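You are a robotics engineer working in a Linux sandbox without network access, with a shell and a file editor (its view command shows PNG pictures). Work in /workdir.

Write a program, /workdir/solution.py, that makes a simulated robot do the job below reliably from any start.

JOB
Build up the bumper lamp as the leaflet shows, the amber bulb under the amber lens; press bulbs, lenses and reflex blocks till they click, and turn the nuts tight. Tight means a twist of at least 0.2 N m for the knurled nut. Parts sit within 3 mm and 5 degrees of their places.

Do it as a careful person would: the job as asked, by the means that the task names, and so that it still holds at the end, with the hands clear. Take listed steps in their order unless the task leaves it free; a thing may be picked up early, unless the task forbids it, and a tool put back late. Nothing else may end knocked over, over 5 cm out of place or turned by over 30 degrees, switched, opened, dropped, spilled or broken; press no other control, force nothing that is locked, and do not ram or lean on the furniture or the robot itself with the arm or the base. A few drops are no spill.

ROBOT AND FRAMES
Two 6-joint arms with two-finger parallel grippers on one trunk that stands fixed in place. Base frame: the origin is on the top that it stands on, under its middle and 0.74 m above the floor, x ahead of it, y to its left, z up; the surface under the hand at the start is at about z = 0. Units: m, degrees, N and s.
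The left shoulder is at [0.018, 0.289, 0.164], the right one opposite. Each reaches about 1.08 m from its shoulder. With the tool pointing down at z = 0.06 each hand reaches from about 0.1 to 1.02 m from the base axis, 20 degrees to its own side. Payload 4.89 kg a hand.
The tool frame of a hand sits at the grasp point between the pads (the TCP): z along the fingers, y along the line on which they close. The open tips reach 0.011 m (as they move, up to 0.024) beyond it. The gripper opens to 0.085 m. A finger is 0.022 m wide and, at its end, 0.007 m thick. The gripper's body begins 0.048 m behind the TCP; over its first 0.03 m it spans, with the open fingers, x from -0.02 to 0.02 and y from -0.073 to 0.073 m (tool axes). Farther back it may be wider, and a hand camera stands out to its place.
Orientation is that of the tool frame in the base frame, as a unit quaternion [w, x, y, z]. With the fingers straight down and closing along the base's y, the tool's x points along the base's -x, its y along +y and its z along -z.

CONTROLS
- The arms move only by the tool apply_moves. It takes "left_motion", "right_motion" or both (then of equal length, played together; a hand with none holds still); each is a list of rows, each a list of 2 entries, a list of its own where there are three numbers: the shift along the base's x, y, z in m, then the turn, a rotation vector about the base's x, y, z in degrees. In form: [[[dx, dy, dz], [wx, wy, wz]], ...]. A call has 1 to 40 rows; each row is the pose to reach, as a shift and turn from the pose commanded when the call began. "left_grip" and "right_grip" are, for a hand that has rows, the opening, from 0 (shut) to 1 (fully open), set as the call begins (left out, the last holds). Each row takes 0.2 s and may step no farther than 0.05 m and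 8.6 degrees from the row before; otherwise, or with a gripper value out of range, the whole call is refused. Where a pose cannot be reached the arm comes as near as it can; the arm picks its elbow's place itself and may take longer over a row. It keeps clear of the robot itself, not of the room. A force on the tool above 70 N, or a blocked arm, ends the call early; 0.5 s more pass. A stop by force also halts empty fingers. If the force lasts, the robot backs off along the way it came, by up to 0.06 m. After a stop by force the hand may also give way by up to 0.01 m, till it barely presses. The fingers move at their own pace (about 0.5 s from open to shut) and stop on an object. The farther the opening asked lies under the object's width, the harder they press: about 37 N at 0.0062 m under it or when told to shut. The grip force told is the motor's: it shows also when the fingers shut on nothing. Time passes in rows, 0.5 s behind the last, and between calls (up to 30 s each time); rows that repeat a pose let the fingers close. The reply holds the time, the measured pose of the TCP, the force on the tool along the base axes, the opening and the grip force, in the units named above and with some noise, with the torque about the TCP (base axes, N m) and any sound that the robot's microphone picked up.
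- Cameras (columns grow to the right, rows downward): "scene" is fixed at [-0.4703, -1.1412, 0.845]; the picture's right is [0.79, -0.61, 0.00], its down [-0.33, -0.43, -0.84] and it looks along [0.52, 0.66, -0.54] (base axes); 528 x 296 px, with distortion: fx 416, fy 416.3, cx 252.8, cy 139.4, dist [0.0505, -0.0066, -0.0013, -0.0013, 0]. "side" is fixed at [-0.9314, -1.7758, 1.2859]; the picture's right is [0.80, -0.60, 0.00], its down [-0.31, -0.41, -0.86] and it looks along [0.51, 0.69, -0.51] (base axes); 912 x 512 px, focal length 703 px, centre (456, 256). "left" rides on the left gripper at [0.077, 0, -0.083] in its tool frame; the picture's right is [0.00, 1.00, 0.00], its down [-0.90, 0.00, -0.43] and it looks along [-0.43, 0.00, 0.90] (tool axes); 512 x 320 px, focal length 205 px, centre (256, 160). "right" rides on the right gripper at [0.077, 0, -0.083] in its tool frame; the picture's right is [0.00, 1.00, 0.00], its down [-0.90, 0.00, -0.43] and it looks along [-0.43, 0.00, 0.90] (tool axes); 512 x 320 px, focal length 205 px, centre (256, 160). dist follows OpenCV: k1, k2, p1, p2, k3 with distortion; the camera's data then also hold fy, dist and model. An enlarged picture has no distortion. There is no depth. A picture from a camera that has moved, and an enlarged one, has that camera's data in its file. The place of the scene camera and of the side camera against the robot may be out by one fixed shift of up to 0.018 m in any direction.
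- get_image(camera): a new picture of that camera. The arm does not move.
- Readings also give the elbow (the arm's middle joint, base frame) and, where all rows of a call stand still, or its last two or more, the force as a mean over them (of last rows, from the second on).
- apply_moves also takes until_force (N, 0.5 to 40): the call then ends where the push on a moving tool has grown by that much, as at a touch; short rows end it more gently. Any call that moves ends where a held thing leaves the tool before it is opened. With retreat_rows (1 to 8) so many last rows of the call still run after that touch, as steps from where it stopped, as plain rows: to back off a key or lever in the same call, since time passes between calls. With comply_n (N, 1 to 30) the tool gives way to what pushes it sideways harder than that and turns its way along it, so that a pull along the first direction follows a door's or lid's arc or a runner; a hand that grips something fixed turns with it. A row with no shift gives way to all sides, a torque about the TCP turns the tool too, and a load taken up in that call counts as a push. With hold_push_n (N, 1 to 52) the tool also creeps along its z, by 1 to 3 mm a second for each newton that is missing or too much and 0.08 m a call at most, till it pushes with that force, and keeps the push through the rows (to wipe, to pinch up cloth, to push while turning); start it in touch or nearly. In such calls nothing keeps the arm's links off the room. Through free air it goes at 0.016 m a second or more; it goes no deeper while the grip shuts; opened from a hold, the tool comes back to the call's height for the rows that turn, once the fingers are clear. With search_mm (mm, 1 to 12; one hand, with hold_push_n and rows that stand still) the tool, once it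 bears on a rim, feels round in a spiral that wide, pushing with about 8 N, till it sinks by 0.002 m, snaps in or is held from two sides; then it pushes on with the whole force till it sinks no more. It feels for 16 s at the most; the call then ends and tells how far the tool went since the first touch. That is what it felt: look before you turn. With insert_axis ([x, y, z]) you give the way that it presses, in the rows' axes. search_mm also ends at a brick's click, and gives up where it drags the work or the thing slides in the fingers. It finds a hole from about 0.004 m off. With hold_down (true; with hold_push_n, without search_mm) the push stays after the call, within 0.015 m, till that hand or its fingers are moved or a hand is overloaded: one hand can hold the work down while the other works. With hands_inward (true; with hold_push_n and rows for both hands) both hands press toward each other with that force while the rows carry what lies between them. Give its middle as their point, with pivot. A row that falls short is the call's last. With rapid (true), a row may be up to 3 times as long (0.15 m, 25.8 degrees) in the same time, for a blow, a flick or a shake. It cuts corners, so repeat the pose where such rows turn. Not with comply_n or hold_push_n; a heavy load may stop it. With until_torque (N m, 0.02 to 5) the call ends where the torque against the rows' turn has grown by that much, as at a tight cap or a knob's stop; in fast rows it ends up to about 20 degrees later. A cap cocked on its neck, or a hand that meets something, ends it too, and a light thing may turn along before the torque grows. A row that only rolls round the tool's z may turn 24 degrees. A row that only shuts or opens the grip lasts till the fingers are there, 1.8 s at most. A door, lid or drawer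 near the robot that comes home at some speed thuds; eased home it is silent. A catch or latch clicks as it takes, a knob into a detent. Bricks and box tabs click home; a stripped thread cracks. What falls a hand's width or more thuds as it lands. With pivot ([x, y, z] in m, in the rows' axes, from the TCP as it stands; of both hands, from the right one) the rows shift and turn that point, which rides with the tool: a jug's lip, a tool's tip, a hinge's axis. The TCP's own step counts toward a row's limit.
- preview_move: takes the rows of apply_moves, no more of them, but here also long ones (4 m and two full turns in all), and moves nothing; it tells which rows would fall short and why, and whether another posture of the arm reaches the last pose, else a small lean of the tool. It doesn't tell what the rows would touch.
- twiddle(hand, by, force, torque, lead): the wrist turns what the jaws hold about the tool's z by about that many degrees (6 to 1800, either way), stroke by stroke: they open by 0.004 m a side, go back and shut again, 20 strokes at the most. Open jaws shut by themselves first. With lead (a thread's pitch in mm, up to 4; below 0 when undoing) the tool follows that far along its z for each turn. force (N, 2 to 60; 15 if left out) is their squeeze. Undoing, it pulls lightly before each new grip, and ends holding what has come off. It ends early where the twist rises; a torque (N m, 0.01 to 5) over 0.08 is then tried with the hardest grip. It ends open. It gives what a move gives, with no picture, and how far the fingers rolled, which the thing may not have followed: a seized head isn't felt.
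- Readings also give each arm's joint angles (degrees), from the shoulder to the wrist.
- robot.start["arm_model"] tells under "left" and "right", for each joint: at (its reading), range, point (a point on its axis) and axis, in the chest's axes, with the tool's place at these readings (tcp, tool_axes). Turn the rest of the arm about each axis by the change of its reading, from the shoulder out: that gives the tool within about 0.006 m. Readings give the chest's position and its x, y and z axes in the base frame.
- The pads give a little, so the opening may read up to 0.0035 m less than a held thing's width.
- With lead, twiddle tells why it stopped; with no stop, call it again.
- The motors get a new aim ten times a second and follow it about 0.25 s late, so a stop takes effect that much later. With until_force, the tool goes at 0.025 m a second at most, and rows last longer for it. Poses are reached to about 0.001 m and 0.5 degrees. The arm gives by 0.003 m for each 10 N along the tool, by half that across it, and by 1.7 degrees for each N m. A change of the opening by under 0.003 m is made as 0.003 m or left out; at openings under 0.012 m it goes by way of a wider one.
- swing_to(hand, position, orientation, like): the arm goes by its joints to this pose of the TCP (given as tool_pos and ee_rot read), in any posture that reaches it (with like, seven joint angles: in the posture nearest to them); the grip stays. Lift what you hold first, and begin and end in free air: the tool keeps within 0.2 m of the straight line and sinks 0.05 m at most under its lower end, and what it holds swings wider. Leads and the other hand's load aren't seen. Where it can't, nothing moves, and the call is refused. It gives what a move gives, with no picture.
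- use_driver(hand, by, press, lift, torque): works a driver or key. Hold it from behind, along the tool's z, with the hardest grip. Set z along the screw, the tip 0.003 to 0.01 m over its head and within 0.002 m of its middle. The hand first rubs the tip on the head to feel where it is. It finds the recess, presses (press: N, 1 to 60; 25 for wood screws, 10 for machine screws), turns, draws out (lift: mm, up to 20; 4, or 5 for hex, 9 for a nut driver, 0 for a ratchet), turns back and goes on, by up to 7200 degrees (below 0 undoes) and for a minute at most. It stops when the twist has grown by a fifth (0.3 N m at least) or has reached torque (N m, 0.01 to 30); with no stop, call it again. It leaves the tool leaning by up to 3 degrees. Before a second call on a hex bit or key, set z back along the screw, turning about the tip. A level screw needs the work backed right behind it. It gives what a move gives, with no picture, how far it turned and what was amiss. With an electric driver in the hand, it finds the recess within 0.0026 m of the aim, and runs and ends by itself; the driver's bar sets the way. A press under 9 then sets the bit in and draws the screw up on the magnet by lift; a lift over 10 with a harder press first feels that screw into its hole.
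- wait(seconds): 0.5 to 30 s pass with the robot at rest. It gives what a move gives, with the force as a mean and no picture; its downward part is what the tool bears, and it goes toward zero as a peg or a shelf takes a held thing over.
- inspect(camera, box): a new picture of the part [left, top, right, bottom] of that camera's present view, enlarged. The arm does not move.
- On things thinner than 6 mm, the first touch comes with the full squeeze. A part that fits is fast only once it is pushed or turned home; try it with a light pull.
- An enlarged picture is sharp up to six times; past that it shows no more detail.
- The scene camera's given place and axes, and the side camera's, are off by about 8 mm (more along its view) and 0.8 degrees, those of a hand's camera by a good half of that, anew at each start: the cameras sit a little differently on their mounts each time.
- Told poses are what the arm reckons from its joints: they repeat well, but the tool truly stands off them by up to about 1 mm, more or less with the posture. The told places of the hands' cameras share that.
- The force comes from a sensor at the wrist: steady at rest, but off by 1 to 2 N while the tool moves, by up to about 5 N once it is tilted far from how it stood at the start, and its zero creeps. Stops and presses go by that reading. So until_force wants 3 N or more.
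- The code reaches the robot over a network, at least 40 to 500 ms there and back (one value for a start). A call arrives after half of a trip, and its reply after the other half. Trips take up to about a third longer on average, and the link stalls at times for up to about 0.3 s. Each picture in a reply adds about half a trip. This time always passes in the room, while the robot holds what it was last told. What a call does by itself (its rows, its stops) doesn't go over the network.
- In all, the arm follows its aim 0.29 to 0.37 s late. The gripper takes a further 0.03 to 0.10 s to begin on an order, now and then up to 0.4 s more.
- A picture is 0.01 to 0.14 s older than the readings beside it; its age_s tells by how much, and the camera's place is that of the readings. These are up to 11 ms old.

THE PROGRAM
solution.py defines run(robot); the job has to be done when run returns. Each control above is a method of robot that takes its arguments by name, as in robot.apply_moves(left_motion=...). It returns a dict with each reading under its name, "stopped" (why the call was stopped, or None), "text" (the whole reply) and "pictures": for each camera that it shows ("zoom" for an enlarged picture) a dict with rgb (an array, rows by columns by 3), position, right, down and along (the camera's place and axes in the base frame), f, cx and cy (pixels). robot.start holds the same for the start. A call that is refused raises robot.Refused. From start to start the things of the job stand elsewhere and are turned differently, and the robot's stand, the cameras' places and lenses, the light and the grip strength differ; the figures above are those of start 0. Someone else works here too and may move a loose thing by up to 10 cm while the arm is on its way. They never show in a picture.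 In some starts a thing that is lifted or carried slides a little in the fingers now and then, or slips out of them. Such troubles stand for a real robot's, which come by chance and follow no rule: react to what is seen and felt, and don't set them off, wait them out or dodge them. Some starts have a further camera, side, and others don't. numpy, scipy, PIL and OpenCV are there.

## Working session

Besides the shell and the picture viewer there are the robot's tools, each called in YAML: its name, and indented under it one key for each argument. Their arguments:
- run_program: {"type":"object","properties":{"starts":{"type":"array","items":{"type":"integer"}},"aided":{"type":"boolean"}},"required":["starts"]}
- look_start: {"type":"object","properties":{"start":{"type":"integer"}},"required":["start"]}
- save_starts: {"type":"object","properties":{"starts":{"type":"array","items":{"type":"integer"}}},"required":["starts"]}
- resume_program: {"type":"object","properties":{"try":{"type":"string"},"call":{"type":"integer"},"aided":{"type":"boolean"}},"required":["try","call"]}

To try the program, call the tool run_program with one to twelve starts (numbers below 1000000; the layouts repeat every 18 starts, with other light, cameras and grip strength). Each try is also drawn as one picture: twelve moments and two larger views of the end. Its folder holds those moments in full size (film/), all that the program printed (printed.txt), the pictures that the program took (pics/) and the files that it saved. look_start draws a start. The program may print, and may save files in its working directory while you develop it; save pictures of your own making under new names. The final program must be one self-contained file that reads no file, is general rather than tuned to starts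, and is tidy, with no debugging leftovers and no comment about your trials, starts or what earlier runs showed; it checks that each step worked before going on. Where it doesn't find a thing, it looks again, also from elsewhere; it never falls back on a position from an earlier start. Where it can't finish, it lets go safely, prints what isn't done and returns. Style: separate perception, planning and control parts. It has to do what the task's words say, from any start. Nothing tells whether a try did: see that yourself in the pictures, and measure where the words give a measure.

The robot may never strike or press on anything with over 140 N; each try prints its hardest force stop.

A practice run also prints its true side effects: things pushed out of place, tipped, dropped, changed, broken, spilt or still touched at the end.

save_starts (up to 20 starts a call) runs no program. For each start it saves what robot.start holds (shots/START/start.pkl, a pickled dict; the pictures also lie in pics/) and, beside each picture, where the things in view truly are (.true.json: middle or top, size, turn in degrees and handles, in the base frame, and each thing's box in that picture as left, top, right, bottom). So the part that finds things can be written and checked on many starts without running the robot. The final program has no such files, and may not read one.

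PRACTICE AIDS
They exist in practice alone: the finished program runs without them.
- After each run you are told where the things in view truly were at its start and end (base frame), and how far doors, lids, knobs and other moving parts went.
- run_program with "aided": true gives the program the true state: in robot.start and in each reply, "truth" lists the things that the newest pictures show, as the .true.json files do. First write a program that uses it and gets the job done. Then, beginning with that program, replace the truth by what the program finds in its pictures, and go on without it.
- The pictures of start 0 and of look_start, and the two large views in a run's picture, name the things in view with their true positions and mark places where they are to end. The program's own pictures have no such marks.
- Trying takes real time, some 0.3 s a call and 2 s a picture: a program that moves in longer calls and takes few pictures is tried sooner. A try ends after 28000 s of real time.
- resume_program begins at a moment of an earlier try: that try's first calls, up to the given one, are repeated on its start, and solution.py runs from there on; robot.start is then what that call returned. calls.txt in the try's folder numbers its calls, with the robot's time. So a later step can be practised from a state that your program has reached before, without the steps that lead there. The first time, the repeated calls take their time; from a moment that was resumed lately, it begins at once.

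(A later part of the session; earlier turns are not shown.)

```bash
cd /workdir; ls; wc -l src/*.py exp/*.py; cat build.py; cat exp/common.py
```

```text
build.py
exp
lib.py
pics
runs
shots
solution.py
src
src_020
src_022
start0
tmp
   162 src/00_head.py
   239 src/10_shape.py
   159 src/20_picture.py
   144 src/25_edges.py
   332 src/30_find.py
   127 src/40_kin.py
   129 src/45_space.py
    61 src/50_world.py
   254 src/55_grasp.py
   139 src/60_control.py
    89 src/65_rig.py
   234 src/70_scout.py
   245 src/80_work.py
    71 src/90_job.py
    32 exp/close.py
    74 exp/common.py
    21 exp/drop.py
    10 exp/explore.py
    10 exp/full.py
    47 exp/m.py
    60 exp/m1.py
    40 exp/m2.py
    18 exp/m3.py
    18 exp/m4.py
    24 exp/selfcol.py
    20 exp/survey.py
    17 exp/views.py
  2776 total
import sys,glob
# usage: build.py [extra files...]   (extra files are appended; they may redefine run)
src=sorted(glob.glob('/workdir/src/*.py'))
txt=''.join(open(f).read() for f in src)
open('/workdir/lib.py','w').write(txt)
if len(sys.argv)>1 and sys.argv[1]=='lib': sys.exit()
for f in sys.argv[1:]: txt+='\n\n'+open(f).read()
open('/workdir/solution.py','w').write(txt)
compile(txt,'solution.py','exec')
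import pickle, time, os
KEPT=[]
T0=time.time()
def dump(obj,name):
    pickle.dump(obj,open(name,'wb'))
def pd(p):
    d=dict(p.__dict__)
    return {k:d[k] for k in('rgb','told','pose','f','centre','hand','tool','opening','rods','size')}
def keep(name,pictures,**extra):
    for p in pictures: KEPT.append(dict(pd(p),name=name,call=CALLS[0],truth=TRUTH[0],**extra))
LOG=open('log.txt','w'); REPLIES=open('replies.txt','w')
CALLS=[0]; TRUTH=[None]
def _fmt(x):
    if isinstance(x,np.ndarray):
        if x.shape==(4,4): x=to_step(x)
        if x.shape==(6,): return '['+' '.join('%.1f'%v for v in x*[1e3,1e3,1e3,1,1,1])+']'
        return '['+' '.join('%.4g'%v for v in x.ravel())+']'
    if isinstance(x,(tuple,list)): return '('+' '.join(_fmt(v) for v in x)+')'
    if isinstance(x,(float,np.floating)): return '%.4g'%x
    return str(x)
def note(*a):
    LOG.write('%4.0f #%d '%(time.time()-T0,CALLS[0])+' '.join(_fmt(x) for x in a)+'\n'); LOG.flush()
class Spy:
    def __init__(self,robot,start=None):
        self._r=robot; self.start=start or robot.start; self.Refused=robot.Refused; self.last=None
    def __getattr__(self,name):
        f=getattr(self._r,name)
        def g(**k):
            CALLS[0]+=1
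            REPLIES.write('#%d %s %s\n'%(CALLS[0],name,{a:(len(b) if a.endswith('motion') else b) for a,b in k.items()}))
            r=f(**k)
            if r.get('truth'): TRUTH[0]=r['truth']
            if name not in('inspect','get_image'): REPLIES.write('   '+r['text'].replace('\n',' | ')+'\n')
            REPLIES.flush(); return r
        return g
KINDS={k.name:k for k in list(KIT)+[BEZEL,HOUSING,LEAFLET]+list(PROPS)}
def save_state(rig,tag=None):
    st=rig.robot.start
    dump(dict(call=CALLS[0],things=[dict(t.__dict__,kind=t.kind.name) for t in rig.world.things],
      arms=[{k:getattr(a,k) for k in('camera_fix','housing','aim','grip')} for a in rig.arms],
      colours=rig.world.bay_colours,readings={k:v for k,v in rig.readings.items() if k not in('pictures','truth')},
      start={'arm_model':st['arm_model'],'chest position':st['chest position'],'pictures':{h:{'f':st['pictures'][h]['f']} for h in HANDS}}),'state_%d.pkl'%CALLS[0])
    note('STATE',tag)
def load_state(robot,path):
    s=pickle.load(open(path,'rb')); CALLS[0]=s['call']
    start={**s['readings'],**{k:v for k,v in robot.start.items() if k!='pictures'},**s['start']}
    world=World(); world.unexplored=[]; world.bay_colours=s.get('colours',['white','red','amber'])
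    world.things=[Thing(**dict(t,kind=KINDS[t['kind']])) for t in s['things']]; world.housing=world.things[0]
    rig=Rig(Spy(robot,start),world)
    for a,d in zip(rig.arms,s['arms']): a.__dict__.update(d)
    return rig
_run,_fill,_begin=run,Job.fill,Job.begin
def _fill2(self,seat):
    note('=====',seat.kind.name,seat.x); _fill(self,seat); save_state(self.rig)
def _begin2(self):
    _begin(self); save_state(self.rig)
Job.fill,Job.begin=_fill2,_begin2
def carry_on(rig):
    job=Job(rig); w=rig.world
    for seat in seats_in_order(w.bay_colours)[sum(t.fitted for t in w.things):]: job.fill(seat)
    job.finish()
def run(robot):
    try: _run(Spy(robot)); note('END')
    finally: dump(KEPT,'kept.pkl')
def true_near(at):
    tr=TRUTH[0]
    if not tr: return None
    ts=tr['things'] if isinstance(tr,dict) else tr
    t=min(ts,key=lambda t:np.linalg.norm(np.array(t['centre'])-at))
    return t['name'],(at-t['centre'])*1000,t.get('yaw'),t.get('tilt')
_add=World.add
def _add2(self,thing):
    note('ADD',thing.kind.name,thing.pose,thing.pose[2,:3],true_near(thing.at)); _add(self,thing)
World.add=_add2
```

```bash
cd /workdir; cat src/30_find.py
```

```text
# ======================================================================================
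# Perception: finding things
# ======================================================================================

MAP_CELL = 0.004
MAP_POINTS = np.stack(np.meshgrid(np.arange(-0.12, 0.8, MAP_CELL), np.arange(-1.1, 1.1, MAP_CELL), 0.0,
                                  indexing="ij"), axis=-1)[:, :, 0]
ON_BENCH = [0.004, 0.004, 0.001, 0.3, 0.3, 5]


def best_fit(fits):
    return max(fits, key=lambda fit: fit.score * min(1, 2 * fit.seen))


class Survey:
    """Wide pictures of the bench, from which large things are found and small ones are spotted."""

    def __init__(self, pictures, bench):
        self.pictures, self.on_bench = pictures, box_distance(MAP_POINTS, bench) < 0
        self.open = [picture.open_pixels() for picture in pictures]
        self.bench = [picture.open_pixels(bench) for picture in pictures]
        self.colours = [picture.colours(mask) for picture, mask in zip(pictures, self.bench)]

    def share_map(self, marked, usable, points):
        """For each cell of the map: the share of the pictures that have its point marked."""
        votes, weights = np.zeros((2,) + MAP_POINTS.shape[:2], np.float32)
        for picture, marks, free in zip(self.pictures, marked, usable):
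            pixels = picture.project(points)
            weight = (picture.eye[2] / np.linalg.norm(points - picture.eye, axis=-1)) ** 4
            votes += weight * look_up((marks & free).astype(np.float32), pixels)
            weights += weight * look_up(free.astype(np.float32), pixels)
        return votes / (weights + 0.01)

    def colour_map(self, colour, height, masks, known, margin):
        usable = [mask & ~picture.covered(known, margin) for picture, mask in zip(self.pictures, masks)]
        return self.share_map([colours[colour] for colours in self.colours], usable, MAP_POINTS + height * Z)

    def likely_poses(self, kind, known, count=3):
        """Where the kind's footprint best matches its colour on the map."""
        rest = kind.rests[0]
        votes = self.colour_map(kind.colour, (rest[2, 3] + kind.half[2]) / 2, self.open, known, 0.002) * self.on_bench
        reach = int(np.hypot(*kind.half[:2]) / MAP_CELL) + 6
        matches = []
        for yaw in kind.yaws:
            inside = np.zeros((2 * reach + 1,) * 2, np.uint8)
            for at, half in Thing(kind, turn(Z, yaw)).boxes():
                outline = carry(at, corners(half))[:, 1::-1] / MAP_CELL + reach
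                cv2.fillConvexPoly(inside, cv2.convexHull(outline.round().astype(np.int32)), 1)
            around = cv2.dilate(inside, np.ones((9, 9), np.uint8)) - inside
            match = cv2.filter2D(votes, -1, inside / inside.sum() - 0.7 * around / around.sum(),
                                 borderType=cv2.BORDER_CONSTANT)
            cell = np.unravel_index(np.argmax(match), match.shape)
            matches.append((match[cell], shift(MAP_POINTS[cell]) @ turn(Z, yaw) @ rest))
        return [at for match, at in sorted(matches, key=lambda m: -m[0])[:count] if match > 0.15]

    def find(self, kind, known, freedom=ON_BENCH):
        """The best fit of a large thing, or None."""
        masks = [mask & ~picture.covered(known) for picture, mask in zip(self.pictures, self.open)]
        if kind is LEAFLET:
            poses = [shift(0.55, y, 0) @ turn(Z, yaw) for y in (-0.27, 0, 0.27) for yaw in range(-120, -59, 4)]
            starts = self._scan(kind, poses, level_grid(0.19, 0.012), masks, 3)
        else:
            starts = [self._scan(kind, [at], level_grid(0.02 + kind.half[2] / 3, 0.004), masks, 1)[0]
                      for at in self.likely_poses(kind, known)]
        fits = [fit_edges(kind.shape, at, self.showing(at), freedom, 8 * MM, known, looseness=3 * MM) for at in starts]
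        return best_fit(fits) if fits else None

    def showing(self, at):
        """The pictures that are nearest to a pose."""
        return sorted(self.pictures, key=lambda p: angle_between(at[:3, 3] - p.eye, p.pose[:3, 2] - Z))[:4]

    def _scan(self, kind, poses, shifts, masks, keep):
        chosen = self.showing(poses[len(poses) // 2])
        return scan_edges(kind.shape, poses, shifts, chosen, [masks[self.pictures.index(p)] for p in chosen], keep)

    def spots(self, known):
        """Places on the open bench where something small and not yet known lies, the clearest first."""
        return peaks_of(self.colour_map("odd", 0.012, self.bench, known, 0.004), MAP_POINTS + 0.012 * Z)

    def new_spots(self, kind, known, earlier, then):
        """Like spots, but also on and between the known things. It needs earlier pictures from the same
        places, and the things as they lay then."""
        def moved(things, others):
            return [thing for thing in things if all(np.linalg.norm(thing.at - o.at) > 0.004 for o in others)]

        alike = [thing for thing in known if thing.kind.colour == kind.colour]
        marked, usable = [], []
        for picture, before, colours, mask in zip(self.pictures, earlier, self.colours, self.open):
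            unexplained = ~picture.covered(moved(known, then), 0.003)
            unexplained &= colours["odd"] | ~picture.covered(moved(then, known), 0.012)
            coloured = colours[kind.colour] & ~picture.covered(alike, 0.002) & (kind is not REFLECTOR)
            marked.append(picture.changes(before) & (unexplained | coloured))
            usable.append(mask & before.open_pixels())
        points = on_top(MAP_POINTS, known) + 0.012 * Z
        return peaks_of(self.share_map(marked, usable, points) * self.on_bench, points)


def peaks_of(votes, points):
    votes = cv2.GaussianBlur(ndimage.grey_opening(votes, 3), (0, 0), 2)
    peaks = (votes == ndimage.maximum_filter(votes, 9)) & (votes > 0.12)
    return list(points[peaks][np.argsort(-votes[peaks])])


def on_top(points, things):
    """The points let down on to the bench, or on to the low things that lie there."""
    heights = np.zeros(points.shape[:-1])
    for box in (box for thing in things if thing.kind is not LEAFLET for box in thing.boxes()):
        over = box_distance(points * [1, 1, 0] + box[0][2, 3] * Z, box) < 0
        heights = np.maximum(heights, over * (box[0][2, 3] + np.abs(box[0][2, :3]) @ box[1]))
    return points * [1, 1, 0] + heights[..., None] * Z


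def camera_fix(pictures, housing):
    """How a camera truly sits on its mount, and the housing's pose, from pictures of the housing."""
    def expected(picture, guess):
        return picture.pose @ inverse(picture.told @ from_step(guess[:6])) @ nudge(housing, guess[6:])

    def misses(guess):
        seen = [np.linalg.solve(np.linalg.cholesky(fit.spread + posture), step_between(expected(p, guess), fit.pose))
                for p, fit in zip(pictures, fits) if fit.score > 0.35]
        return np.concatenate(seen + [guess / prior])

    posture = np.diag(np.square([0.25 * MM] * 3 + [0.06] * 3))
    prior = np.array([0.006] * 3 + [1] * 3 + [0.02, 0.02, 0.002, 0.2, 0.2, 3])
    poses = [housing @ turn(Z, yaw) for yaw in (-1.5, 0, 1.5)]
    starts = [scan_edges(HOUSING.shape, poses, level_grid(0.02, 0.0015), [p], [p.open_pixels()], count=200)[0]
              for p in pictures]
    guess = np.zeros(12)
    for reach in (3 * MM, 1 * MM):
        fits = [fit_edges(HOUSING.shape, at, [p], [0.005] * 3 + [1] * 3, reach) for at, p in zip(starts, pictures)]
        guess = least_squares(misses, guess, x_scale=prior, loss="soft_l1").x
        starts = [expected(picture, guess) for picture in pictures]
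    agreeing = [fit.score > 0.35 and gap_between(fit.pose, at)[0] < 1.5 * MM for fit, at in zip(fits, starts)]
    return from_step(guess[:6]), nudge(housing, guess[6:]), sum(agreeing)


def strip_colours(pictures, housing):
    """The colours of the three strips that mark the bays, in the bays' order."""
    shades = []
    for x in BAYS:
        points = carry(housing, (rectangle(15, 2, STRIP_PLACE[1], (x, STRIP_PLACE[0]))) * MM)
        seen = [look_up(p.smooth, p.project(points))[p.shows(points, [Thing(HOUSING, shift(-MM * Z) @ housing)])]
                for p in pictures]
        shades.append(np.median(np.concatenate(seen), axis=0))
    red, green, blue = np.transpose(shades)
    white = np.argmax(blue / red)
    amber = np.argmax(np.where(np.arange(3) == white, 0, green / red))
    return ["white" if k == white else "amber" if k == amber else "red" for k in range(3)]


def colour_share(thing, picture, mask, others=()):
    """How much of the thing's inner part the picture shows in a mask's colour."""
    points = carry(thing.pose, np.random.default_rng(0).uniform(-0.65, 0.65, (150, 3)) * thing.kind.half)
    points = points[picture.shows(points, others)]
    return float(np.mean(look_up(mask.astype(np.float32), picture.project(points)))) if len(points) else 0.0


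def upper_side(at):
    """Which way is up across a round part's axis, in the part's frame."""
    across = at[2, :3] * [1, 1, 0]
    return unit(across) if np.linalg.norm(across) > 0.2 else X


def laid_flat(kind, at):
    """A pose with its lean taken out, as if the part lay alone on the bench at the origin."""
    up = at[2, :3]
    if kind in BULBS or (kind is NUT and abs(up[2]) < 0.7):
        side, height = upper_side(at), kind.half[0]
    else:
        side = np.eye(3)[np.argmax(np.abs(up))] * np.sign(up)
        height = np.abs(side) @ kind.half
    level = Rotation.align_vectors([Z], [at[:3, :3] @ side])[0].as_matrix()
    return pose(level @ at[:3, :3], height * Z)


def lies_flat(thing):
    rest = laid_flat(thing.kind, thing.pose)
    return gap_between(thing.pose, rest)[1] < 5 and abs(thing.at[2] - rest[2, 3]) < 0.003


def clearances(thing, others):
    """How far a thing is above the bench, and how far from the nearest other thing."""
    skin = thing.skin()
    return skin[:, 2].min(), min([box_distance(skin, box).min() for o in others for box in o.boxes()], default=1)


def flat_fit(kind, start, pictures, others):
    """Fits a part that lies flat on the bench."""
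    def fitted(at):
        rest = laid_flat(kind, at)
        place = pictures[-1].on_level(pictures[-1].project(at[:3, 3]), rest[2, 3]) * [1, 1, 0]
        frame = np.c_[unit(np.cross(rest[:3, 2], Z)), rest[:3, 2], Z] if kind in BULBS else np.eye(3)
        freedom = [0.004, 0.004, 0.0005, 0.3, 8 if kind in BULBS else 0.3, 8]
        return fit_edges(kind.shape, shift(place) @ rest, pictures, freedom, 3 * MM, others, frame)

    fit = fitted(start)
    if kind is REFLECTOR and abs(fit.pose[2, 2]) > 0.7:
        down, up = sorted([fit, fitted(fit.pose @ turn(X, 180))], key=lambda fit: fit.pose[2, 2])
        return down if down.score > up.score + 0.12 else up  # the few edges of its back also fit its front
    return best_fit([fit] + [fitted(fit.pose @ turn(Z, roll)) for roll in range(30, 180, 30) if kind in BULBS])


def settled_fit(kind, start, pictures, others):
    """Fits a part at rest. It is taken to lie flat, unless it has something to lean on and clearly does so."""
    def free_fit(at):
        return fit_edges(kind.shape, at, pictures, [0.0015, 0.0015, 0.0015, 8, 8, 5], 3 * MM, others)

    if kind is BEZEL:
        return fit_edges(kind.shape, start, pictures, [0.002, 0.002, 0.001, 0.5, 1, 3], 3 * MM, others, start[:3, :3])
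    flat = flat_fit(kind, start, pictures, others)
    was_flat = lies_flat(Thing(kind, start))
    if was_flat and (flat.score > 0.9 or clearances(Thing(kind, flat.pose), others)[1] > 0.003):
        return flat
    free = free_fit(flat.pose if was_flat else start)
    if clearances(Thing(kind, free.pose), others)[0] < -0.002 or lies_flat(Thing(kind, free.pose)):
        return best_fit([flat, flat_fit(kind, free.pose, pictures, others)])
    return free if free.score > flat.score + (0.08 if was_flat else -0.03) else flat


@dataclass
class Find:
    """A part that was seen, how well it bears out its model, and how much of its outline was in view."""
    thing: Thing
    likeness: float
    seen: float


def judged(kind, fit, pictures, masks, known):
    thing = Thing(kind, fit.pose)
    share = np.mean([colour_share(thing, picture, mask, known) for picture, mask in zip(pictures, masks)])
    seen = fit.seen / len(pictures)
    return Find(thing, fit.score * min(1, 2 * seen) * min(1, share / 0.4), seen)


def recognise(picture, spot, kinds, known, bench):
    """The part that an enlarged picture most likely shows on the bench near a spot, or None."""
    free = picture.open_pixels() & ~picture.covered(known)
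    colours = picture.colours(free & picture.open_pixels(bench))
    scale, finds = picture.scale(spot), []
    near = np.linalg.norm(picture.pixels() - picture.project(spot), axis=-1) < 0.045 * scale
    for kind in kinds:
        mask = colours[kind.colour] & free
        least = np.prod(np.sort(kind.half)[:2]) * scale ** 2
        if np.sum(mask & near) < least:
            continue
        dense = cv2.GaussianBlur(cv2.resize(mask.astype(np.float32), None, fx=0.25, fy=0.25), (0, 0),
                                 0.25 * np.mean(kind.half) * scale) * near[::4, ::4]
        pixel = 4 * np.array(np.unravel_index(np.argmax(dense), dense.shape)[::-1]) + 1.5
        poses = [shift(picture.on_level(pixel, rest[2, 3]) * [1, 1, 0]) @ turn(Z, yaw) @ rest
                 for rest in kind.rests for yaw in kind.yaws]
        keep_best = 2 if kind in BULBS else 4
        starts = scan_edges(kind.shape, poses, level_grid(0.014, 0.002), [picture], [free], keep_best, 70)
        fit = best_fit([settled_fit(kind, at, [picture], known) for at in starts])
        finds.append(judged(kind, fit, [picture], [mask], known))
    return max(finds, key=lambda find: find.likeness, default=None)


def attitudes(kind, step=15):
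    """Rotations that cover the ways in which a part can be turned, but for those that look alike."""
    rolls = [0] if kind is NUT else range(0, 180, 45 if kind in BULBS else step)
    for tilt in range(0, 181 if kind in BULBS or kind is REFLECTOR else 91, step):
        for heading in np.linspace(0, 360, max(1, round(360 / step * np.sin(np.radians(tilt)))), endpoint=False):
            yield from (turn(Z, heading) @ turn(Y, tilt) @ turn(Z, roll) for roll in rolls)


def recognise_fallen(pictures, spot, kind, known, bench):
    """Finds a part that may lie in any way near a spot, in pictures from several sides. None if none fits."""
    masks = [picture.open_pixels() for picture in pictures]
    shape, alike = kind.shape, [thing for thing in known if thing.kind is kind]
    poses = [shift(spot) @ attitude for attitude in attitudes(kind)]
    starts = scan_edges(shape, poses, ball_grid(0.024, 0.004), pictures, masks, 40, 40)
    fits = [fit_edges(shape, at, pictures, [0.005] * 3 + [12] * 3, 5 * MM, known) for at in starts]
    fits = sorted(fits, key=lambda fit: -fit.score)[:6]
    flips = [np.eye(4)] + ([turn(Z, roll) for roll in (45, 90, 135)] if kind in BULBS else [turn(Y, 180)])
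    fits = [fit_edges(shape, fit.pose @ flip, pictures, [0.003] * 3 + [10] * 3, 2.5 * MM, known)
            for fit in fits for flip in flips]
    colour = "pale" if kind.colour == "white" else kind.colour
    shades = [picture.colours(picture.open_pixels(bench) & ~picture.covered(known))[colour] | (kind is REFLECTOR)
              for picture in pictures]
    finds = []
    for fit in fits:
        thing = Thing(kind, fit.pose)
        above, beside = clearances(thing, known)
        if above > -0.002 and min(above, beside) < 0.003 and all(np.linalg.norm(thing.at - o.at) > 0.01 for o in alike):
            fit = flat_fit(kind, fit.pose, pictures, known) if lies_flat(thing) else fit
            finds.append(judged(kind, fit, pictures, shades, known))
    return max(finds, key=lambda find: find.likeness, default=None)


def held_fit(kind, expected, picture):
    """Fits a part between the pads, where it may have slid; that it has gone far or turned needs clear proof."""
    shape, axes, mask, roll = kind.shape.in_any_light(), picture.tool[:3, :3], picture.open_pixels(level=None), 0.0
    if kind in BULBS and abs(axes[:, 1] @ expected[:3, 2]) < 0.5:
        across = unit(np.cross(axes[:, 1], expected[:3, 2]))
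        axes, roll = np.c_[across, axes[:, 1], np.cross(across, axes[:, 1])], 4.0

    def fitted(reach, angles, give, turning):
        shifts = level_grid(reach, 0.0015)[:, [0, 2, 1]] @ axes.T
        shifts = shifts[shifts @ picture.tool[:3, 2] > -0.006]
        poses = [nudge(expected, np.r_[0, 0, 0, angle * axes[:, 1]]) for angle in angles]
        starts = [expected] + scan_edges(shape, poses, shifts, [picture], [mask], keep=2)
        freedom = [0.003, 0.0007, 0.003, give, turning, give + roll]
        return best_fit([fit_edges(shape, at, [picture], freedom, 2 * MM, frame=axes) for at in starts])

    fit = fitted(0.009, [0], 0.3, 0.1)
    for other in fitted(0.027, [0], 0.3, 0.1), fitted(0.018, range(-28, 29, 4), 1, 5):
        fit = other if other.score > fit.score + 0.12 else fit
    return fit


def face_points(thing, end, stride=0.0002):
    """A grid on the middle of a part's top (end 1) or bottom (end -1); its rows run the longer way."""
    half = thing.kind.half
    x, y = np.meshgrid(*(np.arange(-0.65 * h, 0.65 * h, stride) for h in half[:2]))
    grid = np.stack([x, y, np.full_like(x, end * half[2])], axis=-1)
    return carry(thing.pose, grid if half[0] > half[1] else grid.transpose(1, 0, 2))


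def ripple(picture, thing, end):
    """How strongly a face shows the ribs of a lens's top or the prisms of a reflex block's top."""
    stride = 0.0002
    shade = np.log(look_up(picture.smooth, picture.project(face_points(thing, end, stride))).mean(axis=2) + 5)
    profile = shade.mean(axis=0)
    profile = (profile - ndimage.gaussian_filter1d(profile, 12)) * np.hanning(len(profile))

    def strengths(*rates):
        turns = np.outer(rates, np.arange(len(profile))) * stride / thing.kind.pattern
        return np.abs(np.exp(2j * np.pi * turns) @ profile) * 4 / len(profile)

    return float(strengths(0.97, 1, 1.03).max() - 1.3 * strengths(0.7, 1.3, 1.5).mean())
```

```bash
cd /workdir; cat src/80_work.py src/90_job.py
```

```text
FIRM_SQUEEZE = 0.0065
NUT_TORQUE, THREAD_PITCH = 0.32, 1.0


class Worker:
    """Takes parts, carries them and makes them fast."""

    def __init__(self, rig, scout):
        self.rig, self.world, self.scout, self.planner = rig, rig.world, scout, Planner(rig)
        self.held = None  # the arm, the thing and the grasp
        self.clicks_before = 0

    def bring(self, seat, by_bench=False):
        """Brings a part of the seat's kind into the seat, by way of the bench where it has to be taken anew."""
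        for _ in range(25):
            thing, leg = self.choose(seat, by_bench)
            note("leg", thing.kind.name, leg and (leg.arm.hand, leg.final, leg.cost, leg.grasp.play, leg.grasp.tool, leg.place))
            try:
                if leg is None and self.held:
                    self.put_away()
                elif leg is None:
                    raise Lost(thing, "lies where no grasp was found for it")
                elif (self.held or self.take(thing, leg)) and self.deliver(leg, seat):
                    return thing
            except NoWay as trouble:
                note(trouble)
                continue
            by_bench = by_bench and bool(self.held)
        raise Trouble(f"the {seat.kind.name} did not get to its seat")

    def choose(self, seat, by_bench):
        """The part that is easiest to bring, and the carry to begin with."""
        if self.held:
            arm, thing, grasp = self.held
            return thing, self.planner.best_leg(thing, seat, (arm, grasp), by_bench or thing.in_doubt)
        options = []
        for thing in sorted(self.world.loose(seat.kind), key=lambda t: np.linalg.norm(t.at - self.world.housing.at)):
            if thing.in_doubt:
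                self.scout.find_top(thing)
            leg = self.planner.best_leg(thing, seat, by_bench=thing.in_doubt)
            if (leg and leg.final) or box_distance(thing.at, self.world.over_housing()) < 0:
                return thing, leg
            options.append((thing, leg))
        return min(options, key=lambda option: option[1].cost if option[1] else np.inf)

    def take(self, thing, leg):
        """Looks at the part from just above it and grips it. False if it lies otherwise than planned for."""
        arm, planned = leg.arm, thing.pose @ leg.grasp.tool
        self.rig.travel(arm, withdrawn(planned, HOVER), grip=leg.grasp.opening, onward=[planned])
        self.scout.refit(thing, self.rig.picture(arm, thing.corners(0.01)))
        grasps = tight_grasps(thing) if leg.grasp.play == TIGHT_PLAY else grasps_for(thing)
        grasp = min(grasps, key=lambda g: np.dot(gap_between(thing.pose @ g.tool, planned), [1, 0.001]))
        target = thing.pose @ grasp.tool
        far, angle = gap_between(target, planned)
        if far > 0.7 * grasp.play or angle > 6:
            return False
        arm.go(arm.aim_for(withdrawn(target, 0.035)))
        touched = arm.feel(target, 6, 0.005)
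        note("down", touched, step_between(target, arm.tool))
        if touched and arm.tool[2, 3] > target[2, 3] + 0.003:
            arm.go(withdrawn(arm.aim, HOVER))
            raise Lost(thing, "could not be reached: the fingers met something")
        arm.set_grip(max(0.0, grasp.width - FIRM_SQUEEZE))
        note("shut", arm.opening, grasp.width)
        if not arm.grips(grasp.width):
            arm.set_grip(grasp.opening)
            arm.go(withdrawn(arm.aim, HOVER))
            raise Lost(thing, "was not gripped as planned")
        self.held = arm, thing, dataclasses.replace(grasp, cost=0.0)
        arm.rise(HOVER)
        return True

    def check_hold(self):
        """Keeps track of the held part, and tells if it is no longer between the pads."""
        arm, thing, grasp = self.held
        thing.pose = arm.tool @ inverse(grasp.tool)
        if not arm.grips(grasp.width):
            self.held = None
            arm.set_grip(grasp.opening)
            arm.rise(HOVER)
            raise Lost(thing, "slipped out of the fingers")

    def deliver(self, leg, seat):
        """Carries the held part to the leg's place and leaves it there. True once it is in its seat."""
        arm, thing, grasp = self.held
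        place, height = leg.place, HOVER
        if leg.final:
            place = self.rig.as_seen_by(arm, place)
            height = seat.poses(arm.housing)[0][2, 3] + FITTINGS[thing.kind].hover * MM - place[2, 3]
        above = raised(place @ grasp.tool, height + SAG * leg.final)
        self.rig.travel(arm, above, load=load_balls(thing.kind, grasp), without=[thing])
        if leg.final:
            return self.insert(place, height)
        self.look_in_hand()
        self.set_down(place)
        return False

    def look_in_hand(self):
        """Measures how the part sits between the pads."""
        self.check_hold()
        arm, thing, grasp = self.held
        picture = self.rig.picture(arm, thing.corners(0.01))
        fit = held_fit(thing.kind, thing.pose, picture)
        keep("held", [picture], kind=thing.kind.name, at=fit.pose, start=thing.pose, housing=arm.housing)
        note("in hand", fit.score, fit.seen, inverse(arm.tool) @ fit.pose @ grasp.tool)
        if fit.score > 0.5:
            thing.pose, grasp.tool = fit.pose, inverse(fit.pose) @ arm.tool

    def set_down(self, place):
        arm, thing, grasp = self.held
        target = place @ grasp.tool
        arm.go(arm.aim_for(raised(target, 0.04)))
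        touched = arm.feel(raised(target, 0.008), 4, 0.005) or arm.feel(raised(target, -0.004), 4, 0.002)
        note("set down", touched, step_between(target, arm.tool))
        self.check_hold()
        if arm.tool[2, 3] > target[2, 3] + 0.006:
            self.world.unexplored.append((place, np.full(3, 0.03)))
            arm.rise(HOVER)
            raise Trouble("something lies where the part was to be set down")
        self.let_go(place, grasp.opening)

    def let_go(self, place, opening):
        arm, thing, _ = self.held
        self.held, thing.pose = None, place
        arm.set_grip(opening)
        arm.rise(HOVER)

    def put_away(self):
        """Leaves the held part on a free spot of the bench, or else on what is right under it."""
        arm, thing, grasp = self.held
        try:
            self.deliver(self.planner.leg_to_bench(arm, thing, grasp), None)
        except NoWay:
            arm.feel(raised(arm.tool, -thing.at[2]), 4, 0.003)
            self.let_go(arm.tool @ inverse(grasp.tool), grasp.opening)

    def insert(self, place, hover):
        """Lowers the held part into its seat; where it catches, looks again and then feels for the way in."""
        arm, thing, grasp = self.held
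        self.clicks_before = self.rig.clicks()
        for attempt in range(4):
            self.look_in_hand()
            if not self.planner.fits_there(arm, thing, place, grasp):
                return False
            target = place @ grasp.tool
            is_in = self.lower(target, hover, feeling=attempt > 0)
            self.check_hold()
            if is_in:
                if thing.kind is not NUT:
                    self.let_go(thing.pose, min(grasp.opening, grasp.width + 0.008))
                return True
            arm.back_off(target[2, 3] + hover - arm.tool[2, 3])
        thing.top_known = False
        raise Stuck(f"the {thing.kind.name} would not go into its seat")

    def lower(self, target, hover, feeling):
        """One try at bringing the tool straight down to its target with the held part. Tells whether it got there."""
        arm, fitting = self.held[0], FITTINGS[self.held[1].kind]
        entry = hover - (fitting.hover - fitting.entry) * MM

        def short():
            return arm.tool[2, 3] - target[2, 3]

        arm.go(arm.aim_for(raised(target, hover)))
        if hover - entry > 0.02 and arm.feel(raised(target, entry), fitting.push, 0.005):
            note("caught", step_between(target, arm.tool))
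            return False
        arm.go(arm.aim_for(raised(target, entry)))
        for _ in range(2):
            arm.feel(raised(target, -0.002), fitting.push, 0.001)
            note("pushed", step_between(target, arm.tool), arm.force)
            if short() < 0.003:
                return True
        if feeling:
            arm.play([arm.aim] * 2, hold_push_n=fitting.push + 2, search_mm=3, insert_axis=[0, 0, -1])
            note("searched", step_between(target, arm.tool))
        return feeling and short() < 0.0042

    def fasten(self, thing, seat):
        """Makes a part that was brought to its seat fast there, and makes sure of it."""
        thing.pose = min(seat.poses(self.world.housing.pose), key=lambda home: gap_between(home, thing.pose)[1])
        if thing.kind is NUT:
            self.screw_down()
        elif not FITTINGS[thing.kind].clicks:
            self.scout.check_seat(thing)
        elif not self.press(thing, self.clicks_before + 1):
            raise Lost(thing, "did not click")
        thing.fitted = True

    def screw_down(self):
        """Turns the held nut down its stud till it is tight."""
        (arm, thing, grasp), self.held = self.held, None
        rolled, tight = 0.0, False
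        while not tight and rolled < 4000:
            reply = arm.twiddle(by=900, force=15, torque=NUT_TORQUE, lead=THREAD_PITCH)
            note("twiddle", reply["stopped"], reply["fingers rolled"], arm.tool)
            rolled += max(300.0, abs(reply["fingers rolled"]))
            tight = "torque asked for" in str(reply["stopped"])
        down = (arm.tool @ inverse(grasp.tool))[2, 3] < thing.at[2] + 0.0045
        if tight and not down:
            arm.twiddle(by=-min(1800, rolled + 500), force=30, lead=-THREAD_PITCH)
            arm.set_grip(grasp.opening)
        arm.rise(HOVER)
        if not (tight and down):
            raise Lost(thing, "did not run down its stud till tight")

    def press(self, thing, clicks):
        """Presses on a part's top with the shut fingertips, harder and harder, till there are that many clicks."""
        arm, tool = self.reach_top(thing)
        self.scout.check_seat(thing)
        arm.go(arm.aim_for(raised(tool, 0.014)))
        arm.feel(raised(tool, -0.004), 4, 0.0015)
        note("touch", step_between(tool, arm.tool))
        if -0.003 < arm.tool[2, 3] - tool[2, 3] < 0.0045:
            for force in (25, 40):
                if self.rig.clicks() < clicks:
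                    arm.feel(raised(tool, -0.02), force, 0.001)
                    note("press", force, step_between(tool, arm.tool), self.rig.clicks() - clicks)
            if self.rig.clicks() < clicks:
                arm.play([arm.aim] * 15, hold_push_n=52)
                note("press", 52, step_between(tool, arm.tool), self.rig.clicks() - clicks)
        arm.back_off(HOVER)
        return self.rig.clicks() >= clicks

    def reach_top(self, thing):
        """Takes shut fingers to above a part in its seat. Returns the arm and the pose at which they touch it."""
        for arm, tool in self.planner.top_touches(thing):
            tool = self.rig.as_seen_by(arm, tool)
            try:
                self.rig.travel(arm, raised(tool, 0.04), grip=0.0)
                return arm, tool
            except NoWay:
                continue
        raise NoWay(f"the {thing.kind.name} cannot be reached from above")

    def press_loosened(self):
        """If a part has been heard to pop out, presses the fitted ones again until it is back in."""
        pressed = [thing for thing in self.world.things if thing.fitted and FITTINGS[thing.kind].clicks]
        for thing in sorted(pressed, key=lambda thing: np.linalg.norm(thing.at - self.rig.working.tool[:3, 3])):
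            if self.rig.clicks() < len(pressed) and self.planner.top_touches(thing):
                self.press(thing, len(pressed))
        if self.rig.clicks() < len(pressed):
            raise Trouble("a part has popped out and could not be pressed in again")


# ======================================================================================
# The job
# ======================================================================================

def seats_in_order(bay_colours):
    """The leaflet's steps: reflectors, bulbs, lenses, reflex blocks, bezel, nuts."""
    bays = list(zip(BAYS, bay_colours))
    return ([Seat(REFLECTOR, x) for x in BAYS]
            + [Seat(AMBER_BULB if colour == "amber" else CLEAR_BULB, x) for x, colour in bays]
            + [Seat(LENSES[colour], x) for x, colour in bays]
            + [Seat(BLOCK, x) for x in END_BAYS] + [Seat(BEZEL, 0)] + [Seat(NUT, x) for x in STUDS])


class Job:
    def __init__(self, rig):
        self.rig, self.world, self.scout = rig, rig.world, Scout(rig)
        self.worker = Worker(rig, self.scout)

    def begin(self):
        for arm in self.rig.arms:
            arm.rise(max(0.0, 0.35 - arm.tool[2, 3]))
        self.scout.explore()

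    def fill(self, seat):
        """Fits a part into the seat, mending what goes wrong on the way."""
        trouble = None
        for _ in range(10):
            try:
                if self.worker.held:
                    self.worker.check_hold()
                if isinstance(trouble, Lost):
                    self.scout.find_again(trouble.thing)
                if not self.world.loose(seat.kind):
                    self.scout.search(seat.kind, seat.poses(self.world.housing.pose)[0][:3, 3])
                if not self.world.loose(seat.kind):
                    break
                return self.worker.fasten(self.worker.bring(seat, isinstance(trouble, Stuck)), seat)
            except Trouble as latest:
                print(f"While fitting the {seat.kind.name}: {latest}.")
                note("TROUBLE", latest)
                trouble = latest
        found = self.world.loose(seat.kind)
        raise Trouble(f"the {seat.kind.name} could not be {'fitted' if found else 'found'}")

    def finish(self):
        """Empties the hands and takes them away from the work."""
        steps = [self.worker.put_away] if self.worker.held else []
        arms = sorted(self.rig.arms, key=lambda arm: arm is not self.rig.working)
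        for step in steps + [functools.partial(self.rig.stand_aside, arm) for arm in arms]:
            try:
                step()
            except Trouble as trouble:
                print(f"While clearing the hands: {trouble}.")


def run(robot):
    job, seats = Job(Rig(robot, World())), None
    try:
        job.begin()
        seats = seats_in_order(job.world.bay_colours)
        while seats:
            job.fill(seats[0])
            seats.pop(0)
            job.worker.press_loosened()
        print("The lamp is built up.")
    except (Trouble, robot.Refused) as trouble:
        left = "everything" if seats is None else ", ".join(seat.kind.name for seat in seats)
        print(f"Stopped: {trouble}. Not fitted: {left or 'nothing'}.")
    job.finish()
```

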